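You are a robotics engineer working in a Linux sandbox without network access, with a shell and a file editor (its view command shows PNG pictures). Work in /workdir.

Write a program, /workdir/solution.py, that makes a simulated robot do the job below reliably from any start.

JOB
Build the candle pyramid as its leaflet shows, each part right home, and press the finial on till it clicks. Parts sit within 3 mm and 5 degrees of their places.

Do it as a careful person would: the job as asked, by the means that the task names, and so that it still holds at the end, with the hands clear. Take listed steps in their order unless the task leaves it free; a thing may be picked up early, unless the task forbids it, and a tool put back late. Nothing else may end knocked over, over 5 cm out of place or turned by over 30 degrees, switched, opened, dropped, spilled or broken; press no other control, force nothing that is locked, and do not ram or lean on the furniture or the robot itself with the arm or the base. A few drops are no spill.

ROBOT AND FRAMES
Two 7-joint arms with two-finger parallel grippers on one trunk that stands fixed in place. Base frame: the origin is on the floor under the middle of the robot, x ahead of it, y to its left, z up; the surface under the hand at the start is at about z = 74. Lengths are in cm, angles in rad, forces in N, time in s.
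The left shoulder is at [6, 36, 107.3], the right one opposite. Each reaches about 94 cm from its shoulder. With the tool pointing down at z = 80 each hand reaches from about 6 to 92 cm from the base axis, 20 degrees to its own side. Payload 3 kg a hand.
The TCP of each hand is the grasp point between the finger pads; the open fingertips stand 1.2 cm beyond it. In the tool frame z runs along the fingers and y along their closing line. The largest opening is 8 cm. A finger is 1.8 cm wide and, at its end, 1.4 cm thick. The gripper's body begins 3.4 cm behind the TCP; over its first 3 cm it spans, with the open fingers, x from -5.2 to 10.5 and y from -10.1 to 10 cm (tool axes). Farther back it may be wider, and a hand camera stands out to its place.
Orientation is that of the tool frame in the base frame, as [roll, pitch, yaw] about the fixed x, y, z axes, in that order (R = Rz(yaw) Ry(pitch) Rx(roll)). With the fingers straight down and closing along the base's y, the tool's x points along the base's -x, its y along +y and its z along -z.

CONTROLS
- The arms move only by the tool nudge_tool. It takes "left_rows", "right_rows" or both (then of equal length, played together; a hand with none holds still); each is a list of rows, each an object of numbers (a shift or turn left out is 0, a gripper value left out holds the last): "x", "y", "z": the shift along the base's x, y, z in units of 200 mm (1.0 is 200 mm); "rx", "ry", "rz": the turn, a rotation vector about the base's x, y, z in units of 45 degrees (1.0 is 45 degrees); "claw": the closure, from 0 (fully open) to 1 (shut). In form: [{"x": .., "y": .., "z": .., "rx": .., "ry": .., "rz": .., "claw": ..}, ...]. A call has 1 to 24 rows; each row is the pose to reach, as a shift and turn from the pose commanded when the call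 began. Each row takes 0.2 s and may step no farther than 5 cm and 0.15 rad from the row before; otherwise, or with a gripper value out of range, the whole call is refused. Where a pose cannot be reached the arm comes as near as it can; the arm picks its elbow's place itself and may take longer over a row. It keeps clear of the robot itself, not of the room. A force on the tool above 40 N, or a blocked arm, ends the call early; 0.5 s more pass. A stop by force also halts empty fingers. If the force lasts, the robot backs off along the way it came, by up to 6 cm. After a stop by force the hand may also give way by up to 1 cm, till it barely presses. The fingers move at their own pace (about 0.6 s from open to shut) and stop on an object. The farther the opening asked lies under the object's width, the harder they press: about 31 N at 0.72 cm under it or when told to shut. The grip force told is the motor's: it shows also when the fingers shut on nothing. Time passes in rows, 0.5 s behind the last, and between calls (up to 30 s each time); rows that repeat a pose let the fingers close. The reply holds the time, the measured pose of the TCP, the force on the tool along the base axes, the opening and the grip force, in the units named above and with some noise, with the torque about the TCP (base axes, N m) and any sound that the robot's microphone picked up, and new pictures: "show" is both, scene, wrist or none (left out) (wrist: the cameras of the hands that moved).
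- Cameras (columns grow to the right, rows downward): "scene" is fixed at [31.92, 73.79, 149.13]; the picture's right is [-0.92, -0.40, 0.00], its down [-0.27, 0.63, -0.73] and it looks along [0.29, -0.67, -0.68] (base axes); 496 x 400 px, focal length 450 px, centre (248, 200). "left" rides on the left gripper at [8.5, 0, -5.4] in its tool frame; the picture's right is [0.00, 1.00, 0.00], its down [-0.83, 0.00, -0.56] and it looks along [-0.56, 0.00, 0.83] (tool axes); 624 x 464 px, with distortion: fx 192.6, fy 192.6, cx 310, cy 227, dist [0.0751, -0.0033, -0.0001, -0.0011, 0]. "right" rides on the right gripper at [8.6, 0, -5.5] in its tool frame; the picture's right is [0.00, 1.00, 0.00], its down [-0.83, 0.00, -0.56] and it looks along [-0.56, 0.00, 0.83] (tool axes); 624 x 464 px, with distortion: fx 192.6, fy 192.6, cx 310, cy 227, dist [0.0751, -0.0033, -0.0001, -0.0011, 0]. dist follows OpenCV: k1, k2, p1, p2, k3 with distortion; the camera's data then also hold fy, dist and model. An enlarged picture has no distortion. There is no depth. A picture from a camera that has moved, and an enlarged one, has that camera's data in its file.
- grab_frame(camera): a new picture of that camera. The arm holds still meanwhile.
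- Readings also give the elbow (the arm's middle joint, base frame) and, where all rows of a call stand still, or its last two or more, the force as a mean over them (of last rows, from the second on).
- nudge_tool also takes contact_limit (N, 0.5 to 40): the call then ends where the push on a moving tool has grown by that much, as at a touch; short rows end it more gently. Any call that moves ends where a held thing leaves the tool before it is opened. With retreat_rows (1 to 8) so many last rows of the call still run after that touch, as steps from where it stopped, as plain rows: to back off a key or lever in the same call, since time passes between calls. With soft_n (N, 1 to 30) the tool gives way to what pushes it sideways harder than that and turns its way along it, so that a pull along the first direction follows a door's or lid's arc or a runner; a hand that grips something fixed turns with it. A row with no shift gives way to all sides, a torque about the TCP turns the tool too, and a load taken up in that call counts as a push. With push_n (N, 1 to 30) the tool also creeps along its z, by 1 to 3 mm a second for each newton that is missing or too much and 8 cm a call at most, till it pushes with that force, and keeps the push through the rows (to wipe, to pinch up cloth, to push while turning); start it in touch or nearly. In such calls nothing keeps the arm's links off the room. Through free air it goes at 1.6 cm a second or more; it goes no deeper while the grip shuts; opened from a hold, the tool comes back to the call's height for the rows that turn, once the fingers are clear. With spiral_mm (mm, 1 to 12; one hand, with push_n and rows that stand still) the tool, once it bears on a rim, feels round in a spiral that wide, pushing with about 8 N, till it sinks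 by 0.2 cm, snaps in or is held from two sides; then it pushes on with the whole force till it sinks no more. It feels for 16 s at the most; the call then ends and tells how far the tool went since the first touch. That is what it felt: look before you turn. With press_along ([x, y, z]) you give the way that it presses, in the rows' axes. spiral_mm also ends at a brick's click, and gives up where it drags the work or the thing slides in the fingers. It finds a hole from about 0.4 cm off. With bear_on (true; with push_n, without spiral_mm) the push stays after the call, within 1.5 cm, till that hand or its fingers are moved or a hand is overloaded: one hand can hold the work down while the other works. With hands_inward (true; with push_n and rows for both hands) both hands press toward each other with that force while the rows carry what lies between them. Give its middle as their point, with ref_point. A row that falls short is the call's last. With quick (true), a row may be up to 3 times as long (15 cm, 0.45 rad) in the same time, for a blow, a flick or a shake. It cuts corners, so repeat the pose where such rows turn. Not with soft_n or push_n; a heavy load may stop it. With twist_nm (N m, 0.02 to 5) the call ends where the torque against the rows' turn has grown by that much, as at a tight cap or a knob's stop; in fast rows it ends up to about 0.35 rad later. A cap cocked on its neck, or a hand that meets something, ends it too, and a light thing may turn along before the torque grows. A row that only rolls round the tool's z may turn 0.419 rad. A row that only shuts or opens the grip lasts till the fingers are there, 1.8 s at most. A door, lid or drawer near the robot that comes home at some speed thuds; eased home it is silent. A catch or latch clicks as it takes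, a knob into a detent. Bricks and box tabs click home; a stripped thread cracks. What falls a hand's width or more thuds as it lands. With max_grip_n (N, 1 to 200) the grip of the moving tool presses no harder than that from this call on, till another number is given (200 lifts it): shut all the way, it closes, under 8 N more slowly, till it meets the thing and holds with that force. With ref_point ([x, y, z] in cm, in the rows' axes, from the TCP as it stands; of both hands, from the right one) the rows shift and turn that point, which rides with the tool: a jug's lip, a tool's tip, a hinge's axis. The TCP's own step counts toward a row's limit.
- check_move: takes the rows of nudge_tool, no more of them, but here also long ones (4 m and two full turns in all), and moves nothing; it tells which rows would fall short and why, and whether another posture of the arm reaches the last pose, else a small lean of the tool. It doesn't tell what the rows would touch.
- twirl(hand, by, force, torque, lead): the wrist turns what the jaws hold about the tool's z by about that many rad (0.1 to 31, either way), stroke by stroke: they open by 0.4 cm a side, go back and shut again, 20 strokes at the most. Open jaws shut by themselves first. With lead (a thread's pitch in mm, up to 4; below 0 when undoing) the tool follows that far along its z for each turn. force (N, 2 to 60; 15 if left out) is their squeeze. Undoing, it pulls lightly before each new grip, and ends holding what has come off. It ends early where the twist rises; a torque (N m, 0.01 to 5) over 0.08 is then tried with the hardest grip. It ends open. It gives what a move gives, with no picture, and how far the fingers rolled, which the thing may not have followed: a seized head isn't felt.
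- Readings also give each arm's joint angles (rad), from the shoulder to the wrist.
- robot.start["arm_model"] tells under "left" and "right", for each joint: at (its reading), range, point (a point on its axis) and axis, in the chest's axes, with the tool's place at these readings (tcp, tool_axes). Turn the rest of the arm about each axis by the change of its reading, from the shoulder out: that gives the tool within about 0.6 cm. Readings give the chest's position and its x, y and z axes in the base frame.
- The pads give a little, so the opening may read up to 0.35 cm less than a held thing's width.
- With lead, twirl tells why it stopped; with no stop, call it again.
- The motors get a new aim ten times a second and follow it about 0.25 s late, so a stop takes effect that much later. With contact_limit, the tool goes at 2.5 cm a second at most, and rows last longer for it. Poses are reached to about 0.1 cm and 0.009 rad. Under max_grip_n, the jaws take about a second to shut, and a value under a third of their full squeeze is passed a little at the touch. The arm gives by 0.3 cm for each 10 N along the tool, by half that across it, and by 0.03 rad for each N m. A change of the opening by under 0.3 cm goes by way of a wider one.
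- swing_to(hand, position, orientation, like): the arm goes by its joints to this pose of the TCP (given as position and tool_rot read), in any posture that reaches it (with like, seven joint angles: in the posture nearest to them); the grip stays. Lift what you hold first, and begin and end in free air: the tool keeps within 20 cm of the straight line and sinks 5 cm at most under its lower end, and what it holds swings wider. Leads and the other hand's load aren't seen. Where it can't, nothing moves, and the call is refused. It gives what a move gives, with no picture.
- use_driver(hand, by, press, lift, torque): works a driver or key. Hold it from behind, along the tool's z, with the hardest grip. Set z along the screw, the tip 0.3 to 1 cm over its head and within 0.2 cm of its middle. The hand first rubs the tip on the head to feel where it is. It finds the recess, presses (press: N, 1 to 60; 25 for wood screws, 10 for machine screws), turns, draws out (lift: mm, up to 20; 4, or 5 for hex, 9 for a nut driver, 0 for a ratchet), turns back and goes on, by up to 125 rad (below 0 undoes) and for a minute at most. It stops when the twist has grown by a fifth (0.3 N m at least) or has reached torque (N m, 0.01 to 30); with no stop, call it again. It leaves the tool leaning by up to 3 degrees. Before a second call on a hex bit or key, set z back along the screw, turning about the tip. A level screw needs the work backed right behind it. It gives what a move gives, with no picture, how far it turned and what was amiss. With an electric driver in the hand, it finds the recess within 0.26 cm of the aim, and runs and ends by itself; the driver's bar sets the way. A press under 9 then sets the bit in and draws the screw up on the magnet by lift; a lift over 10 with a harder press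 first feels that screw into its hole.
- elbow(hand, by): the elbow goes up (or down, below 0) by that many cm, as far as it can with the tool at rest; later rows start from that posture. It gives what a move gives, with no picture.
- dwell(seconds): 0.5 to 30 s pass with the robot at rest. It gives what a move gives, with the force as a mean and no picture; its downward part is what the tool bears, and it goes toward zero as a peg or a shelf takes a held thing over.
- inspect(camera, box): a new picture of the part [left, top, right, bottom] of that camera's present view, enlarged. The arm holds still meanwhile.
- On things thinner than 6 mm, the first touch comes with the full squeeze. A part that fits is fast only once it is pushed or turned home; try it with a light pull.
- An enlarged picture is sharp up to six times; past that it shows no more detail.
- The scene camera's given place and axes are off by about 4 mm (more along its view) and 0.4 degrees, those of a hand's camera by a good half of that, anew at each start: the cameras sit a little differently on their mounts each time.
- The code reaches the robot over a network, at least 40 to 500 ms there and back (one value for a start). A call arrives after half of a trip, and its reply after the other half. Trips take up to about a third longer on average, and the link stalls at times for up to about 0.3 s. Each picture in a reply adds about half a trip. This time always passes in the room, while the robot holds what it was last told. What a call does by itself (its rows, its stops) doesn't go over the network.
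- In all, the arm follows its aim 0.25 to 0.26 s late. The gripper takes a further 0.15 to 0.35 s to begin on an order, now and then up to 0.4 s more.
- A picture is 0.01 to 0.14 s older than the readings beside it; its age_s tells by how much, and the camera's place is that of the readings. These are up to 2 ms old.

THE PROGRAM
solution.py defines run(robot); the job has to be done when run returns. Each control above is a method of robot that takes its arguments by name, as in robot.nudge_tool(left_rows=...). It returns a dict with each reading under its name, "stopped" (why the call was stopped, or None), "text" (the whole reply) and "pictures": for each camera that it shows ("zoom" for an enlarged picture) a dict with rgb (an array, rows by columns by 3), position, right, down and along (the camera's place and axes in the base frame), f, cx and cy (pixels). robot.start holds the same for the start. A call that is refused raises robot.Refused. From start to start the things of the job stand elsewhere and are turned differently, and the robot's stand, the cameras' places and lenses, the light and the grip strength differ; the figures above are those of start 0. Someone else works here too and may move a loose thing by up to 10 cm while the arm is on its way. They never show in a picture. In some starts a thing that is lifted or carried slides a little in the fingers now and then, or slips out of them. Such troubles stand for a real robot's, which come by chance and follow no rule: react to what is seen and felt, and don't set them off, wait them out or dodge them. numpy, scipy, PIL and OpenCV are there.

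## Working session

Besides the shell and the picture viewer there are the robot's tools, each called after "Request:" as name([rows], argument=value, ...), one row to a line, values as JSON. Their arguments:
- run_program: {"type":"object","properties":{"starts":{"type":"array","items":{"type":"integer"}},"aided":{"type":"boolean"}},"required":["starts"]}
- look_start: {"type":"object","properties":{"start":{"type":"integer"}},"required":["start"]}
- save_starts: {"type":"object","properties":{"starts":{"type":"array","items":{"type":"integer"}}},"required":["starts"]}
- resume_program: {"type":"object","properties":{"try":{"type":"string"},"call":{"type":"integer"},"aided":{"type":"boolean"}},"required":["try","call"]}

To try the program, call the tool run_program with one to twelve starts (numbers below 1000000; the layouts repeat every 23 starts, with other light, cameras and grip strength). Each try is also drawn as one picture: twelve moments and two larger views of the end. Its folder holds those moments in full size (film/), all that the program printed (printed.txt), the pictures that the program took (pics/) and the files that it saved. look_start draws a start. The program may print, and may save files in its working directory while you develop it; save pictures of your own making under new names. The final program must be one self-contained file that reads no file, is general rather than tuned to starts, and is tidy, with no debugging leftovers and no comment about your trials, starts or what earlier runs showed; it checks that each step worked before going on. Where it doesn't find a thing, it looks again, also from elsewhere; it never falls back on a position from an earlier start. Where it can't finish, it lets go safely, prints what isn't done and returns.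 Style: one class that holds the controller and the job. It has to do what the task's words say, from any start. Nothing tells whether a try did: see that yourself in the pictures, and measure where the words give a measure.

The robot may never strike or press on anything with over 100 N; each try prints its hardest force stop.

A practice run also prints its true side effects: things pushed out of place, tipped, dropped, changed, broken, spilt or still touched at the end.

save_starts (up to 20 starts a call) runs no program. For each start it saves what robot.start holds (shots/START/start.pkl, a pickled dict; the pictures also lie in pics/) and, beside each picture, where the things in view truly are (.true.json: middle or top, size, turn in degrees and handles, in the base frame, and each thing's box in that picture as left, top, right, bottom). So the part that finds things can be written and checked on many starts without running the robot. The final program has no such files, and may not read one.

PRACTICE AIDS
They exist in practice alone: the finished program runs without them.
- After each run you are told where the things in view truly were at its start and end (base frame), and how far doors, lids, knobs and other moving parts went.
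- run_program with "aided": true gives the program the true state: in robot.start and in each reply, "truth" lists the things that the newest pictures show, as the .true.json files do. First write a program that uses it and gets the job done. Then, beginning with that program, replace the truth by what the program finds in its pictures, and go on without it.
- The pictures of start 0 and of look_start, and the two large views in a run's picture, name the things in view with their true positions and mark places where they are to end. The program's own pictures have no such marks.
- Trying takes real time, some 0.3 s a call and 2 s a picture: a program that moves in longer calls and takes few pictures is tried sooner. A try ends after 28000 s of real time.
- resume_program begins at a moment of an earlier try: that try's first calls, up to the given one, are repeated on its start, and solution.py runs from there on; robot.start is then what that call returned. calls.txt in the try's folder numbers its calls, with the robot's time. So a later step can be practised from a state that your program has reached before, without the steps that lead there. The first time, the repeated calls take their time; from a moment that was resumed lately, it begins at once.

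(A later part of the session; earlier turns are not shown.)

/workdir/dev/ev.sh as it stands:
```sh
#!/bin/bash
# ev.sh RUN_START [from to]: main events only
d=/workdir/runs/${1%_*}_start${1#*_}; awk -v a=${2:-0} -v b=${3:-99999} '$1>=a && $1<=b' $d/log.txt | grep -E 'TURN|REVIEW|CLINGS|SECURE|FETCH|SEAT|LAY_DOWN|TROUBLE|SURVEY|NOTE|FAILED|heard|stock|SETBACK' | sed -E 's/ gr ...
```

```bash
cd /workdir && for d in runs/02[6-9]_* runs/03*; do [ -f $d/log.txt ] && awk -v n=${d#runs/} '/heard/ && /snap|pop|click/{match($0,/heard: [a-z, ]*/); s=s" "$1":"substr($0,RSTART+7,RLENGTH-7)} /FETCH finial.*seat 0/{k++} END{if(k>1||s~/pop/)print n,k,s}' $d/log.txt; done; for d in runs/02[6-9]_* runs/03*; do [ -f $d/log.txt ] && grep -q "SEAT finial" $d/log.txt && echo x; done | wc -l
```

```text
027_start148 2  1548.3:snap 
029_start168 2  1775.0:snap 
029_start171 2  1272.0:snap 
030_start174 2  1586.4:snap 
030_start177 2  1271.5:snap
031_start191 2  1284.8:snap
031_start194 2  1216.5:snap 
032_start201 2  1318.8:snap  1320.2:pop 1356.2:snap 1377.0:pop stopped in row 
65
```

```bash
cd /workdir && cat src/86_job.py
```

```text
    # ------------------------------------------------------------ handling the parts
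    def look_at(self, arm, thing, margin=1.0):
        return self.snap(arm, moved(thing.place, thing.kind.shape.middle), thing.kind.shape.radius + margin)

    def look_both(self, thing, margin=1.0):
        return [self.look_at(arm, thing, margin) for arm in self.arms]

    def close_on(self, move):
        """Comes down on the part and closes the jaws, level if it stands fast; tells whether it lay as planned."""
        arm, thing, kind, fast = move.arm, move.thing, move.thing.kind, self.stands_fast(move.thing)

        def aim():
            tool = shifted(thing.place @ move.aspect @ move.grip.tool, turn=move.skew * UP)
            return shifted(tool, turn=fast * np.cross(tool[:3, 1], tool[:3, 1] * (1, 1, 0)))

        planned, opening = aim(), opening_for(kind, move.skew)
        self.travel(arm, raised(planned, 7), opening)
        for height, pace in (3, 0.5), (0, 0.3):
            self.must_refit(thing, [self.look_at(arm, thing)])
            if length((aim() - planned)[:3, 3]) > 0.45 or turn_between(aim(), planned) > 0.3:
                return False
            self.feel(arm, raised(aim(), arm.tool[2, 3] - aim()[2, 3]))
            if self.feel(arm, raised(aim(), height), pace) > 0.6:
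                arm.failures.append(planned)
                raise RuntimeError(f'something is in the way of the {kind.name}')
        self.stay(arm, 2, move.grip.width - SQUEEZE)
        if not -0.35 < arm.opening - move.grip.width < 0.55:
            arm.failures.append(planned)
            self.stay(arm, 2, opening)
            raise RuntimeError(f'the fingers did not get a good hold of the {kind.name}')
        return True

    def lifts_rack(self, thing, view, height):
        """Whether the view shows the part's rack raised by that height."""
        mark_known([view], [], [(thing.kind.shape, thing.place)])
        scores = [likeness(tray.kind.key, np.array([tray.place, raised(tray.place, height)]), [view], 0.4, 400)
                  for tray in self.all_of(thing.kind.tray)]
        return any(lifted > resting + 0.25 for resting, lifted in scores)

    def fetch(self, move):
        """Picks the part up, unless it proves to lie elsewhere than planned, and measures how it is held; one
        that binds in its rack is put back."""
        arm, thing, kind = move.arm, move.thing, move.thing.kind
        if not self.close_on(move):
            return
        start, fast = arm.tool, self.stands_fast(thing)
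        miss = moved(inverse(thing.place @ move.aspect @ move.grip.tool), start[:3, 3]) * (1, 0, 1)
        hold = (move.aspect @ move.grip.tool if kind.key else move.grip.tool) @ pose(miss)
        arm.load, arm.grip = thing, Record(tool=hold, width=move.grip.width, cost=0)
        thing.seat, thing.aside, self.turns = None, move.aside, 0
        self.move(arm, raised(start, 3.5), 0.7)
        view = self.look_at(arm, thing)
        if fast and self.lifts_rack(thing, view, 3.5):
            arm.failures.append(start)
            self.feel(arm, start)
            self.let_go(arm, thing.place)
            raise RuntimeError(f'the {kind.name} binds in its rack')
        self.must_refit(thing, [view])

    def shove(self, move):
        """Leads the turntable or a tray through the move's places without lifting it."""
        arm, thing = move.arm, move.thing
        if self.close_on(move):
            motions = move.places @ inverse(move.places[0])
            self.drawn |= thing.kind is VANE_TRAY
            self.turns += 1
            if not self.follow(arm, motions @ arm.tool):
                raise RuntimeError(f'the {thing.kind.name} could not be led all the way')
            for other in [part for part in self.loose(*STEPS) if lies_on(part, thing)] + [thing]:
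                self.relocate(other, motions[-1] @ other.place)
            self.stay(arm, 2, thing.kind.opening)
            self.feel(arm, raised(arm.tool, 6))
            self.must_refit(thing, [self.look_at(arm, thing)])

    def clings(self, arm, thing):
        """Whether the part has gone along with one of the opened fingers."""
        gap = arm.tool[:3, 1] * (arm.opening - arm.grip.width) / 2
        places = np.array([shifted(thing.place, side * gap) for side in (0, 1, -1)])
        scores = likeness(thing.kind.shape, places, [self.look_at(arm, thing)], 0.15, 200)
        return scores[1:].max() > max(1.15 * scores[0], 0.15)

    def let_go(self, arm, place):
        """Leaves the part at the place and rises; if it clings to a finger, it is first gripped and let go anew."""
        thing, arm.load = arm.load, None
        thing.place = place
        self.stay(arm, 2, thing.kind.opening)
        for _ in range(3):
            if not self.clings(arm, thing):
                break
            self.stay(arm, 2, arm.grip.width - SQUEEZE)
            self.stay(arm, 2, thing.kind.opening)
        self.feel(arm, raised(arm.tool, 5))

    def bring(self, arm, place, pace=0.5, play=0.02):
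        """Moves the held part towards the place till it touches; turns it only if it is off by more than the play."""
        if turn_between(place, arm.load.place) < play:
            place = shifted(arm.load.place, (place - arm.load.place)[:3, 3])
        return self.feel(arm, place @ arm.grip.tool, pace)

    def lay_down(self, move):
        arm, thing = move.arm, move.thing
        self.travel(arm, raised(move.goal @ arm.grip.tool, 3))
        self.must_refit(thing, [self.look_at(arm, thing)])
        if turn_between(move.goal, thing.place) > 0.25:
            return
        if self.bring(arm, raised(move.goal, 1.5)) > 0.5:
            raise RuntimeError(f'something is in the way of the {thing.kind.name}')
        self.bring(arm, raised(move.goal, -1), 0.2)
        self.let_go(arm, move.rest if thing.kind is VANE else righted(thing.kind, thing.place))
        self.must_refit(thing, [self.look_at(arm, thing, 2)])

    def watch(self, arm, goal):
        """Brings the other hand's camera to where it sees the held part go into its seat."""
        kind, tool = arm.load.kind, goal @ arm.grip.tool
        tools = np.array([arm.tool, raised(tool, kind.depth + 5), tool])
        hover = raised(goal, kind.depth + 0.5)
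        sights = np.vstack([moved(place, polar(1.3, np.arange(6) * np.pi / 3, 0.3)) for place in (goal, hover)])
        bodies = self.bodies(arm.load) + hand_bodies(hover @ arm.grip.tool, arm.opening)
        self.take_post(self.other(arm), hover[:3, 3], [(tool @ arm.lens.mount)[:3, 3]],
                       all_balls(arm, tools, solve_arm(arm, tools)[0]), sights, bodies)

    def height_over(self, arm, goal):
        return moved(inverse(goal), arm.load.place[:3, 3])[2]

    def seat_views(self, kind, goal):
        """Pictures from both hands of a seat and of a part over it, wide enough to show how its carrier has spun."""
        carrier = self.carrier(kind)
        if carrier.kind is TURNTABLE and kind is not HUB:
            return self.snap_both(moved(carrier.place, 3 * UP), 7)
        return self.snap_both(moved(goal, (kind.depth + 0.5) * UP), min(kind.shape.radius, 5) + 1)

    def measure_over_seat(self, arm, goal):
        """Measures the held part and the carrier of its seat, each by itself and then against each other."""
        thing, carrier = arm.load, self.carrier(arm.load.kind)
        views = self.seat_views(thing.kind, goal)
        self.must_refit(carrier, views, goal)
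        self.must_refit(thing, views)
        shape, members = self.measured(carrier)
        bodies = [Record(shape=shape, place=carrier.place, about=goal,
                         spreads=FLAT if carrier.kind is BASE else SEATED),
                  Record(shape=thing.kind.shape, place=thing.place, about=arm.tool, spreads=HELD)]
        register(*views[::-arm.side], bodies, self.bodies(thing, *members))
        self.relocate(carrier, bodies[0].place)
        self.relocate(thing, bodies[1].place)

    def insert(self, arm, seat):
        """Lowers the held part into its seat: as measured, then beside that, and at last feeling round for it.
        Tells whether it is in; it is lifted clear if the seat has moved off or the part has swung in the fingers."""
        thing, kind = arm.load, arm.load.kind
        carrier, entered = self.carrier(kind), min(kind.depth - 0.45, 0.8)

        def goal(height=0.0, beside=(0, 0)):
            return seated_pose(kind, carrier.place @ seat, thing.place) @ pose((*beside, height))

        def swung():
            return turn_between(goal(), thing.place) > 0.25

        for beside, spiral in PROBES:
            if self.bring(arm, goal(kind.depth + 0.6)) > 1:
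                break
            self.measure_over_seat(arm, goal())
            if length((goal(kind.depth + 0.6) - thing.place)[:3, 3]) < 1.2:
                self.bring(arm, goal(kind.depth + 0.35, beside))
                self.bring(arm, goal(-0.3, beside), 0.14, np.inf)
                if spiral and self.height_over(arm, goal()) > entered:
                    down = -goal()[:3, 2]
                    self.stay(arm, 4, push_n=8, spiral_mm=spiral, press_along=down.tolist())
                    self.feel(arm, shifted(arm.tool, (self.height_over(arm, goal()) + 0.3) * down), 0.14)
                if self.height_over(arm, goal()) < entered:
                    self.must_refit(thing, self.seat_views(kind, goal()))
                if self.height_over(arm, goal()) < entered and not swung() or kind is FINIAL and self.clicked:
                    return True
                self.feel(arm, raised(arm.tool, kind.depth + 0.4 - self.height_over(arm, goal())))
            if length((goal(kind.depth + 0.6) - thing.place)[:3, 3]) > 1.2 or swung():
                self.feel(arm, raised(arm.tool, 3))
                return False
        arm.failures.append(goal() @ arm.grip.tool)
        raise RuntimeError(f'the {kind.name} would not go in')

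    def press(self, arm, goal):
        """Presses the part home, harder and harder: the finial till it clicks, another till it is down."""
        finial = arm.load.kind is FINIAL
        for force in (8, 14, 22) if finial else (8,):
            if not (self.clicked if finial else self.height_over(arm, goal) < 0.2):
                self.move(arm, shifted(arm.tool, -(0.4 + force / 15) * goal[:3, 2]), 0.14, contact_limit=force)

    def seat(self, move):
        """Carries the held part to its seat, sets it in, and looks whether it sits right home."""
        arm, thing, kind = move.arm, move.thing, move.thing.kind
        carrier = self.carrier(kind)
        seat = inverse(carrier.place) @ move.goal
        self.travel(arm, raised(move.goal @ arm.grip.tool, kind.depth + 3.5))
        self.watch(arm, move.goal)
        self.must_refit(thing, self.look_both(thing))
        self.must_refit(carrier, self.look_both(carrier, 1 if carrier.kind is not HUB else 6))
        goal = seated_pose(kind, carrier.place @ seat, thing.place)
        if length((goal - move.goal)[:3, 3]) > 1 or turn_between(goal, thing.place) > 0.25:
            return
        self.bring(arm, raised(goal, thing.place[2, 3] - goal[2, 3]))
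        self.clicked &= kind is not FINIAL
        if not self.insert(arm, seat):
            return
        self.press(arm, carrier.place @ seat)
        self.let_go(arm, thing.place)
        views = self.snap_both(moved(goal, kind.shape.middle), max(kind.shape.radius + 2, 8 * bool(carrier.kind.key)))
        thing.seat = move.seat
        self.must_refit(carrier, views, goal)
        self.relocate(thing, seated_pose(kind, carrier.place @ seat, thing.place))
        if kind.key:
            self.find_spin(thing, views)
        thing.seat = None
        self.must_refit(thing, views)
        self.note_seat(thing)
        if thing.seat is None:
            self.review([carrier, thing], views + self.side_views(goal[2, 3] - self.ground + 1, 9))

    # ------------------------------------------------------------ the job
    def due(self):
        """The kinds of part that aren't all home, in the leaflet's order."""
        return [kind for kind in STEPS if self.free_seats(kind)]

    def choose(self):
        """The next move. Where there is none, the map of the unknown things, which errs high, is pared down, and
        at last the jaws may swing any part round."""
        due = self.due()
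        for self.stuck in False, False, False, True:
            move = self.next_move([kind for kind in due if kind.number == due[0].number])
            if move.cost < np.inf:
                return move
            self.clutter = np.maximum(cv2.erode(self.clutter, disc(0.5)) - 1, np.float32(self.ground))
        raise RuntimeError(f'no grip brings the {due[0].name} home')

    def advance(self):
        """Makes the next move, and keeps the trail of the tool's poses since a part last came home."""
        move = self.choose()
        if hasattr(move, 'places'):
            self.shove(move)
            return
        move.arm.trail += [move.thing.place @ move.aspect @ move.grip.tool, move.goal @ move.grip.tool]
        if not move.arm.load:
            self.fetch(move)
        elif move.seat is None:
            self.lay_down(move)
        else:
            self.seat(move)
        if move.thing.seat is not None:
            for arm in self.arms:
                arm.trail = []

    def set_down(self, arm):
        """Lowers what the hand holds onto an open spot near by, by feel alone, and lets go."""
        thing, shape = arm.load, arm.load.kind.shape
        ways = MAP_SPOTS - moved(thing.place, shape.middle)[:2]
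        space = np.minimum(open_space(self.heights(), self.table, self.centre()), shape.radius + 2)
        scores = space - 0.1 * length(ways) - 0.05 * length(MAP_SPOTS - arm.points[1, :2])
        self.attempt(self.travel, arm, shifted(arm.tool, (*ways.reshape(-1, 2)[scores.argmax()], 0)))
        self.feel(arm, raised(arm.tool, self.ground - arm.tool[2, 3]))
        self.let_go(arm, thing.place)
        self.forget(thing)

    def free_hand(self, arm):
        """Lifts the hand off what it may touch, and lays down what it holds."""
        if arm.tool[2, 3] < self.ground + 24:
            self.feel(arm, within_reach(arm, raised(arm.tool, 4)[None])[0])
        if arm.load:
            move = self.move_aside(arm.load)
            if move.cost < np.inf:
                self.attempt(self.lay_down, move)
        if arm.load:
            self.set_down(arm)

    def attempt(self, action, *arguments):
        """Carries out the action; tells whether that went without a setback."""
        try:
            action(*arguments)
        except Exception as trouble:
            print(f'Setback: {trouble}')
            return False
        return True

    def work(self):
        """Looks the table over, from elsewhere too if parts are missing, and goes through the steps that are left."""
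        self.survey()
        if self.surveys == 1 and any(self.missing(kind) for kind in STEPS):
            self.survey()
        while self.due() and self.moves < MOST_MOVES:
            self.moves += 1
            self.advance()
            if not self.due():
                self.review([thing for thing in self.in_order() if thing.seat is not None], self.side_views(9, 12))

    def build(self):
        """Does the job; after a setback it frees its hands and carries on from what it then finds."""
        for _ in range(MOST_SETBACKS):
            if self.attempt(self.work):
                break
            for arm in self.arms:
                self.attempt(self.free_hand, arm)
        self.finish()

    def finish(self):
        """Lays down what is still held, takes the hands clear and says what is left undone."""
        for action, arm in itertools.product((self.free_hand, self.park), self.arms):
            self.attempt(action, arm)
        undone = ', '.join(kind.name for kind in self.due())
        print(f'Not done: {undone}.' if undone else 'The pyramid is built.')


def run(robot):
    Builder(robot).build()
```

```bash
cd /workdir && cat src/80_builder.py && dev/ev.sh 032_201 | tail -40 | cut -c1-220
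```

```text
# ---------------------------------------------------------------- the controller and the job
# How far a fit may shift (cm) and turn (rad) a thing.
FLAT, LOOSE = (1, 1, .05, .003, .003, .1), (.5, .5, .2, .1, .1, .2)
SEATED, HELD = (.2, .2, .05, .015, .015, .06), (.3, .1, .3, .03, .15, .03)
FOUND, SURE = 0.3, 0.55     # the score of a fit that counts, and of one that needs no second search
HIDDEN = 0.5                # the share of one full view below which a thing counts as hidden
EASY, HANDY = 11, 6         # the cost of a move, and of taking a part, that needs no alternative
REGRIP, AWKWARD = 6, 7      # the cost of laying a part down on the way, and of a grip that does not suit its lie
TURNING = 2.5               # the cost of turning the turntable
DRAW = 3.8                  # how far (cm) the vanes' tray may be drawn nearer
MOST_MOVES, MOST_SETBACKS, MOST_TURNS = 120, 14, 2
# The tries at setting a part in: how far (cm) beside its seat as measured, and how wide (mm) it feels round.
PROBES = [((0, 0), 0)] * 3 + [(beside, 0) for beside in circle(0.14, 4)] + [((0, 0), 3), ((0, 0), 5)]
TOUCH = 5                   # the force (N) that ends a careful move
SQUEEZE = 0.55              # by how much (cm) the opening asked of the jaws lies under a held part's width


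class Builder:
    """Moves the arms, keeps track of the things on the table and builds the pyramid."""

    def __init__(self, robot):
        self.robot = robot
        self.arms = [make_arm(name, robot.start) for name in ('left', 'right')]
        self.things, self.surveys, self.moves, self.turns = [], 0, 0, 0
        self.calibrated = self.drawn = self.clicked = self.stuck = False
        self.ground, self.table = TABLE_HEIGHT, np.ones(MAP_SHAPE, bool)
        self.clutter = np.full(MAP_SHAPE, TABLE_HEIGHT + 20, np.float32)
        self.read(robot.start)

    # ------------------------------------------------------------ what is known
    def other(self, arm):
        return self.arms[arm is self.arms[0]]

    def all_of(self, *kinds):
        return [thing for thing in self.things if any(thing.kind is kind for kind in kinds)]

    def loose(self, *kinds):
        return [thing for thing in self.all_of(*kinds) if thing.seat is None]

    def riders(self, carrier):
        return [thing for thing in self.things if thing.kind.carrier is carrier.kind and thing.seat is not None]

    def carrier(self, kind):
        return self.all_of(kind.carrier)[0]

    def holder(self, thing):
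        return next((arm for arm in self.arms if arm.load is thing), None)

    def centre(self):
        return self.all_of(BASE)[0].place[:3, 3]

    def bodies(self, *without):
        return [(thing.kind.shape, thing.place) for thing in self.things if not any(thing is w for w in without)]

    def measured(self, thing):
        """The shape by which a thing is measured, and the things in it: the hub hides under its vanes' stems."""
        vanes = [rider for rider in self.riders(thing) if rider.kind is VANE]
        return with_vanes(thing.kind.shape, [SOCKETS[vane.seat] for vane in vanes]), [thing, *vanes]

    def heights(self, *without):
        """The height map of all that isn't held."""
        return np.maximum(self.clutter, height_map(self.bodies(*without, *[a.load for a in self.arms]), self.ground))

    def room(self, *without):
        return make_room(self.heights(*without))

    # ------------------------------------------------------------ moving
    def read(self, reply):
        for sound in re.findall('snap|click|pop', reply.get('text', '').partition('heard:')[2]):
            self.clicked = sound != 'pop'
        for arm in self.arms:
            arm.reading = tool_pose(arm.name, reply)
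            arm.tool = shifted(arm.reading, arm.bias + arm.shift)
            arm.joints, arm.opening = np.array(reply[f'{arm.name}_joint angles']), reply[f'{arm.name}_width']
            arm.slack = reply[f'{arm.name}_gripper_force'] < 3 or arm.opening < 0.3
            if arm.load:
                arm.load.place = arm.tool @ inverse(arm.grip.tool)
        return reply

    def command(self, arm, steps, opening=None, **options):
        """One call with rows of a shift (cm) and a turn (rad) each; notices when a held part comes loose."""
        claw = {} if opening is None else {'claw': 1 - opening / FULL_OPENING}
        steps = steps / np.repeat([20, np.pi / 4], 3)
        rows = [dict(zip(('x', 'y', 'z', 'rx', 'ry', 'rz'), step), **claw) for step in steps.tolist()]
        reply = self.read(self.robot.nudge_tool(**{f'{arm.name}_rows': rows}, **options))
        for hand in self.arms:
            if hand.load and (hand.slack or 'left the tool' in str(reply['stopped'])):
                self.secure(hand)
        return reply

    def secure(self, arm):
        """Shuts the jaws further on a part that has come loose in them, if it is still there."""
        thing, arm.load = arm.load, None
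        self.stay(arm, 2, max(arm.opening - SQUEEZE, 0))
        if arm.slack:
            self.forget(thing)
            raise RuntimeError(f'the {thing.kind.name} slipped out of the fingers')
        arm.load = thing

    def stay(self, arm, rows, opening=None, **options):
        return self.command(arm, np.zeros((rows, 6)), opening, **options)

    def nudge(self, arm, poses, opening=None, **options):
        """Leads the tool through the poses in one call. The arm lands a little off at random, so only half of
        its last small miss is made up for."""
        steps = np.c_[poses[:, :3, 3] - arm.tool[:3, 3] + arm.play, turn_of(poses @ inverse(arm.tool))]
        reply = self.command(arm, steps, opening, **options)
        miss = arm.tool[:3, 3] - poses[-1, :3, 3]
        arm.play = 0.5 * miss * (length(miss) < 0.2 and not reply['stopped'])
        return reply

    def follow(self, arm, poses, opening=None, **options):
        """Leads the tool through any number of poses, or up to a touch that was asked for; tells whether it could."""
        skip = 1
        while len(poses):
            poses = np.concatenate([paced(np.array([arm.tool, poses[0]]), 4.5), poses[1:]])
            rows = poses[:24]
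            if self.nudge(arm, rows, opening, **options)['stopped']:
                if 'contact_limit' in options:
                    return True
                raise RuntimeError(f'the {arm.name} arm was stopped on its way')
            misses = length(rows[:, :3, 3] - arm.tool[:3, 3]) + 10 * turn_between(rows, arm.tool)
            if misses[-1] < 2.5:
                poses = poses[24:]
            elif skip > 4:
                return False
            else:
                poses, skip = poses[min(misses.argmin() + 1 + skip, len(poses) - 1):], 2 * skip
        return True

    def move(self, arm, target, pace, **options):
        if not self.follow(arm, paced(np.array([arm.tool, target]), pace), **options):
            raise RuntimeError(f'the {arm.name} arm fell short of its aim')

    def feel(self, arm, target, pace=0.5):
        """Moves the tool towards the target till it touches something; tells how far (cm) it stays short."""
        self.move(arm, target, pace, contact_limit=TOUCH)
        return length(arm.tool[:3, 3] - target[:3, 3])

    def balls(self, arm):
        return all_balls(arm, arm.tool[None], arm.joints[None])

    def travel(self, arm, target, opening=None, ask_way=True):
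        """Takes the tool over the things to the target, or to as near above it as leaves room all round; where
        it doesn't get there, the other arm makes way. A shoulder that has turned over is first righted up high."""
        if ask_way and not arm.load and planned_posture(arm)[1] > np.pi / 2:
            self.park(arm)
        room, other = self.room(), self.other(arm)
        points = np.vstack([finger_skin(max(arm.opening, opening or 0)), BODY_SKIN])
        if arm.load:
            points = np.vstack([points, moved(inverse(arm.grip.tool), skin(arm.load.kind.shape, 0.8))])
        ways = []
        for path in routes(arm, target, points, room, low=bool(arm.load)):
            joints, strain = solve_arm(arm, path)
            balls = all_balls(arm, path, joints)
            gaps = ball_gaps(balls, self.balls(other))
            blocked = gaps.min() < min(1.5, gaps[0] - 0.5)
            cost = length(np.diff(path[:, :3, 3], axis=0)).sum() / 15 + np.minimum(strain, 30).mean() + 4 * blocked
            cost += np.sum(headroom(room.arm[1], balls[:, len(HAND_BALLS):]) < 0)
            cost += np.sum(headroom(room.travel, spread_over(path, points)) < -1)
            if arm.load:
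                spots = path[:, :3, 3]
                cost += np.mean(spots[:, 2]) / 3 + 8 * np.mean(~height_at(self.table, spots))
                cost += 8 * np.mean(length((spots - self.centre())[:, :2]) < 13)
            ways.append(Record(cost=cost, path=path, blocked=blocked))
        way = min(ways, key=cost_of)
        poses = paced(np.concatenate([[arm.tool], way.path]), 2.6 if arm.load else 3.5)
        arrived = not (way.blocked and ask_way) and self.follow(arm, poses, opening)
        self.straighten(arm, headroom(room.travel, moved(arm.tool, points)))
        if not arrived:
            if not ask_way:
                raise RuntimeError(f'the {arm.name} arm fell short of its aim')
            self.park(other)
            self.travel(arm, target, opening, False)

    def straighten(self, arm, clearance):
        """Brings the arm back to the posture that its moves are planned for, if it has strayed from it."""
        joints, stray = planned_posture(arm)
        if stray > 0.3:
            if clearance > 4 + 6 * stray and not arm.load:
                with contextlib.suppress(self.robot.Refused):
                    self.read(self.robot.swing_to(
                        hand=arm.name, position=arm.reading[:3, 3].tolist(), like=joints.tolist(),
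                        orientation=Rotation.from_matrix(arm.reading[:3, :3]).as_euler('xyz').tolist()))
                    return
            self.read(self.robot.elbow(hand=arm.name, by=30))

    def park(self, arm):
        self.travel(arm, pointing((46, 42 * arm.side, self.ground + 32)), ask_way=False)

    # ------------------------------------------------------------ looking
    def snap(self, arm, point, radius):
        """An enlarged picture of the ball round the point from the arm's camera."""
        lens = arm.lens
        local = moved(inverse(arm.tool @ lens.mount), point)
        depth = max(local[2], 1)
        rays = np.clip(local[:2] / depth + np.outer([-1, 1], lens.size / lens.size[1] * radius / depth), -1.6, 1.6)
        squares = np.square(rays.mean(0)).sum()
        corners = lens.centre + lens.f * rays * (1 + lens.dist[0] * squares + lens.dist[1] * squares ** 2)
        half = np.maximum(np.ptp(corners, axis=0), lens.size / 6) / 2
        box = np.clip(corners.mean(0), 20, lens.size - 20) + np.outer([-1, 1], half)
        reply = self.robot.inspect(camera=arm.name, box=np.clip(box, 0, lens.size).astype(int).ravel().tolist())
        picture = reply['pictures']['zoom']
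        view = Record(arm=arm, reading=arm.reading, given=camera_pose(picture), f=picture['f'],
                      centre=np.array([picture['cx'], picture['cy']]), codes=None, ridges=None, surface=None,
                      image=cv2.GaussianBlur(np.uint8(picture['rgb']), (0, 0), 0.8),
                      hands=[body for a in self.arms for body in hand_bodies(a.tool, a.opening)])
        view.place = shifted(view.given @ arm.correction, arm.shift)
        mark_known([view], [])
        return view

    def snap_both(self, point, radius):
        return [self.snap(arm, point, radius) for arm in self.arms]

    def sound(self, point):
        """A picture from above the point that also holds, from a second one beside it, the heights that it shows."""
        arm = self.arms[bool(point[1] < 0)]
        self.travel(arm, pointing((*point[:2], self.ground + 26)))
        view = self.snap(arm, point, 16)
        self.move(arm, shifted(arm.tool, (0, -5 * arm.side, 0)), 2.5)
        view.surface = surface_heights(view, self.snap(arm, point, 16), self.ground)
        return view

    def overview(self):
        """Pictures of the whole table from above; each survey takes them from other places."""
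        views, swerve = [], (0, -0.9, 0.9)[self.surveys % 3]
        self.surveys += 1
        for arm in self.arms:
            for x, y in (54, 16), (80, 14), (78, 42), (54, 46):
                spot = np.array([x + 3 * swerve, y * arm.side - 4 * swerve, self.ground])
                self.travel(arm, pointing(spot + 33 * UP, swerve * arm.side), None if arm.load else FULL_OPENING)
                views.append(self.snap(arm, spot + 3 * UP, 22))
        return views

    def side_views(self, height, radius):
        """Pictures from four sides of the ball at that height over the base."""
        point = self.centre() + height * UP
        views, eyes = [], [point + UP]
        for arm in self.arms * 2:
            self.take_post(arm, point, eyes, self.balls(self.other(arm)))
            views.append(self.snap(arm, point, radius))
            eyes.append(views[-1].place[:3, 3])
        return views

    def take_post(self, arm, point, eyes, keep_off, sights=np.zeros((0, 3)), bodies=()):
        """Brings the arm's camera to where it sees the point across the other eyes' lines of sight, with little
        of the sights hidden by the bodies, and stays clear of the balls; tells whether there is such a place."""
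        room, points = self.room(), np.vstack([finger_skin(FULL_OPENING), BODY_SKIN])
        tools = np.concatenate([[arm.tool], viewpoints(point, (25, 34, 44), (20, 34, 50))])
        joints, costs = solve_arm(arm, tools)
        balls, cameras = all_balls(arm, tools, joints), tools @ arm.lens.mount
        gaps, lines = ball_gaps(balls, keep_off), point - cameras[:, :3, 3]
        rays = np.einsum('ni,nij->nj', unit(lines), cameras[:, :3, :3])
        costs += 4 * ((unit(lines) @ unit(point - np.array(eyes)).T) ** 4).sum(1) + length(lines) / 15
        costs += 3 * np.square(np.maximum(0, 1 - gaps / 14)) + 0.25 * np.abs(joints - arm.joints).max(1)
        costs[1:] += 0.7
        costs[(gaps < 3) | (rays[:, 2] < 0.72) | (rays[:, 1] > 0.1) | (rays[:, 1] < -0.55)
              | (headroom(room.travel, spread_over(tools, points)) < 0)
              | (headroom(room.arm[1], balls[:, len(HAND_BALLS):]) < 0)] = np.inf
        best, least = None, np.inf
        for k in np.argsort(costs)[:40]:
            if costs[k] < least:
                cost = costs[k] + 5 * hidden(sights, cameras[k, :3, 3], bodies).sum() / max(len(sights), 1)
                best, least = (k, cost) if cost < least else (best, least)
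        if best:
            self.travel(arm, tools[best], FULL_OPENING)
        return best is not None
1323.8   NOTE finial None off [0. 0. 0.] 0.0 deg
1335.9 REVIEW
1335.9 FETCH finial left cost 0.4 seat 0  goal (70.23 10.04 92.32 | -0.2 0.2 -74.5)
1356.2    heard: snap
1358.2 SEAT finial left cost 0.0 seat 0  goal (70.23 10.04 92.32 | -0.2 -0.2 -149.5)
1365.5   fit#235 hub seated FAILED ['0.02/0.13'] sh 1.1 d [-0.  0.  0.] [ 0.1 -0.  25.3] (70.22 10.04 90.52 | 0.3 -0.1 100.8)
1365.5 TROUBLE ('the hub is not where it was expected')
1365.5 SETBACK ('the hub is not where it was expected') 
1365.5 LAY_DOWN finial left cost 6.0 seat None aside goal (60.00 -15.00 74.90 | 0.0 0.0 -105.0)
1377.0    heard: pop stopped in row 9 (left hand): the force on the tool passed its limit at 45 N (the readings are from after the
1377.0 TROUBLE ('the left arm was stopped on its way')
1377.0 SETBACK ('the left arm was stopped on its way') 
1385.0 SURVEY
1413.7   fit#236 base loose FAILED ['0.03/0.12', '0.09/0.20'] sh 3.0 d [0. 0. 0.] [-0.  0.  0.] (70.16 10.13 74.01 | 0.0 0.0 91.7)
1437.6 REVIEW
1437.6   fit#240 turntable seated FAILED ['0.07/0.12'] sh 3.1 d [0. 0. 0.] [ -0.3   0.1 -58. ] (62.68 10.45 76.43 | 0.1 0.2 13.6)
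1437.6   fit#242 toadstool loose FAILED ['0.03/0.16', '0.03/0.13', '0.05/0.17', '0.08/0.22', '0.10/0.20'] sh 4.0 d [0. 0. 0.] [-0.
1437.6   fit#243 acorn loose FAILED ['0.08/0.20', '0.13/0.20', '0.14/0.24', '0.11/0.20', '0.10/0.19'] sh 3.9 d [0. 0. 0.] [0. 0. 0
1437.6   fit#248 pillar seated FAILED ['0.14/0.26'] sh 3.2 d [0. 0. 0.] [-0.  0.  0.] (60.97 18.12 74.85 | -0.0 -0.0 57.3)
1437.6   fit#249 pillar seated FAILED ['0.09/0.21'] sh 3.1 d [0. 0. 0.] [ 0.  0. -0.] (64.39 2.90 74.84 | 0.0 -0.0 -34.6)
1437.6   fit#250 bridge bar seated FAILED ['0.06/0.16'] sh 3.2 d [0. 0. 0.] [0. 0. 0.] (62.67 10.51 87.19 | 0.0 0.0 -77.3)
1437.6   fit#251 hub loose FAILED ['0.03/0.24', '0.08/0.19', '0.06/0.17', '0.09/0.21', '0.09/0.19'] sh 3.3 d [0. 0. 0.] [-0. -0.  
1437.6   fit#252 vane loose FAILED ['0.07/0.17', '0.13/0.15', '0.12/0.18', '0.06/0.16', '0.06/0.16'] sh 3.8 d [0. 0. 0.] [-0. -0. 
1437.6   fit#253 vane loose FAILED ['0.06/0.18', '0.12/0.15', '0.12/0.16', '0.12/0.17', '0.11/0.21'] sh 3.4 d [0. 0. 0.] [0. 0. 0.
1437.6   fit#254 vane loose FAILED ['0.06/0.15', '0.13/0.18', '0.12/0.17', '0.13/0.22', '0.06/0.14'] sh 3.2 d [0. 0. 0.] [ 0. -0. 
1437.6   fit#255 vane loose FAILED ['0.07/0.17', '0.13/0.16', '0.10/0.13', '0.19/0.25', '0.07/0.22', '0.07/0.22', '0.21/0.27', '0.
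1437.6   fit#256 vane loose FAILED ['0.05/0.19', '0.12/0.17', '0.09/0.16', '0.09/0.19', '0.07/0.19'] sh 3.6 d [0. 0. 0.] [-0. -0. 
1437.6   fit#257 vane loose FAILED ['0.09/0.15', '0.13/0.18', '0.11/0.16', '0.13/0.19', '0.12/0.18'] sh 3.4 d [0. 0. 0.] [0. 0. 0.
1437.6 stock#258 missing ['turntable', 'toadstool', 'pillar', 'vane', 'finial']
1437.6   NOTE fir tree None off [0. 0. 0.] 0.0 deg
1480.9 SETBACK ('no turntable is in sight') 
1480.9 SURVEY
1513.3   fit#259 base loose FAILED ['0.08/0.16', '0.18/0.31', '0.07/0.14'] sh 2.2 d [0. 0. 0.] [-0. -0.  0.] (62.68 10.52 73.99 | 
1543.2 REVIEW
1543.2   fit#263 fir tree loose FAILED ['0.06/0.18', '0.26/0.46', '0.08/0.17'] sh 4.5 d [0. 0. 0.] [ 0. -0.  0.] (67.50 10.50 81.7
1543.2   fit#264 acorn loose FAILED ['0.08/0.25', '0.13/0.24', '0.12/0.23', '0.15/0.29', '0.12/0.25'] sh 1.8 d [0. 0. 0.] [0. 0. 0
1543.2   fit#269 pillar loose FAILED ['0.11/0.17', '0.16/0.23', '0.18/0.25', '0.16/0.26'] sh 1.5 d [0. 0. 0.] [-0. -0.  0.] (78.33
1543.2   fit#270 bridge bar loose FAILED ['0.08/0.21', '0.17/0.34', '0.12/0.28', '0.07/0.31', '0.06/0.17'] sh 0.9 d [0. 0. 0.] [ 0
1543.2 stock#272 missing ['turntable', 'fir tree', 'toadstool', 'acorn', 'pillar', 'bridge bar', 'finial']
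1593.9 SETBACK ('the left arm fell short of its aim') 
```

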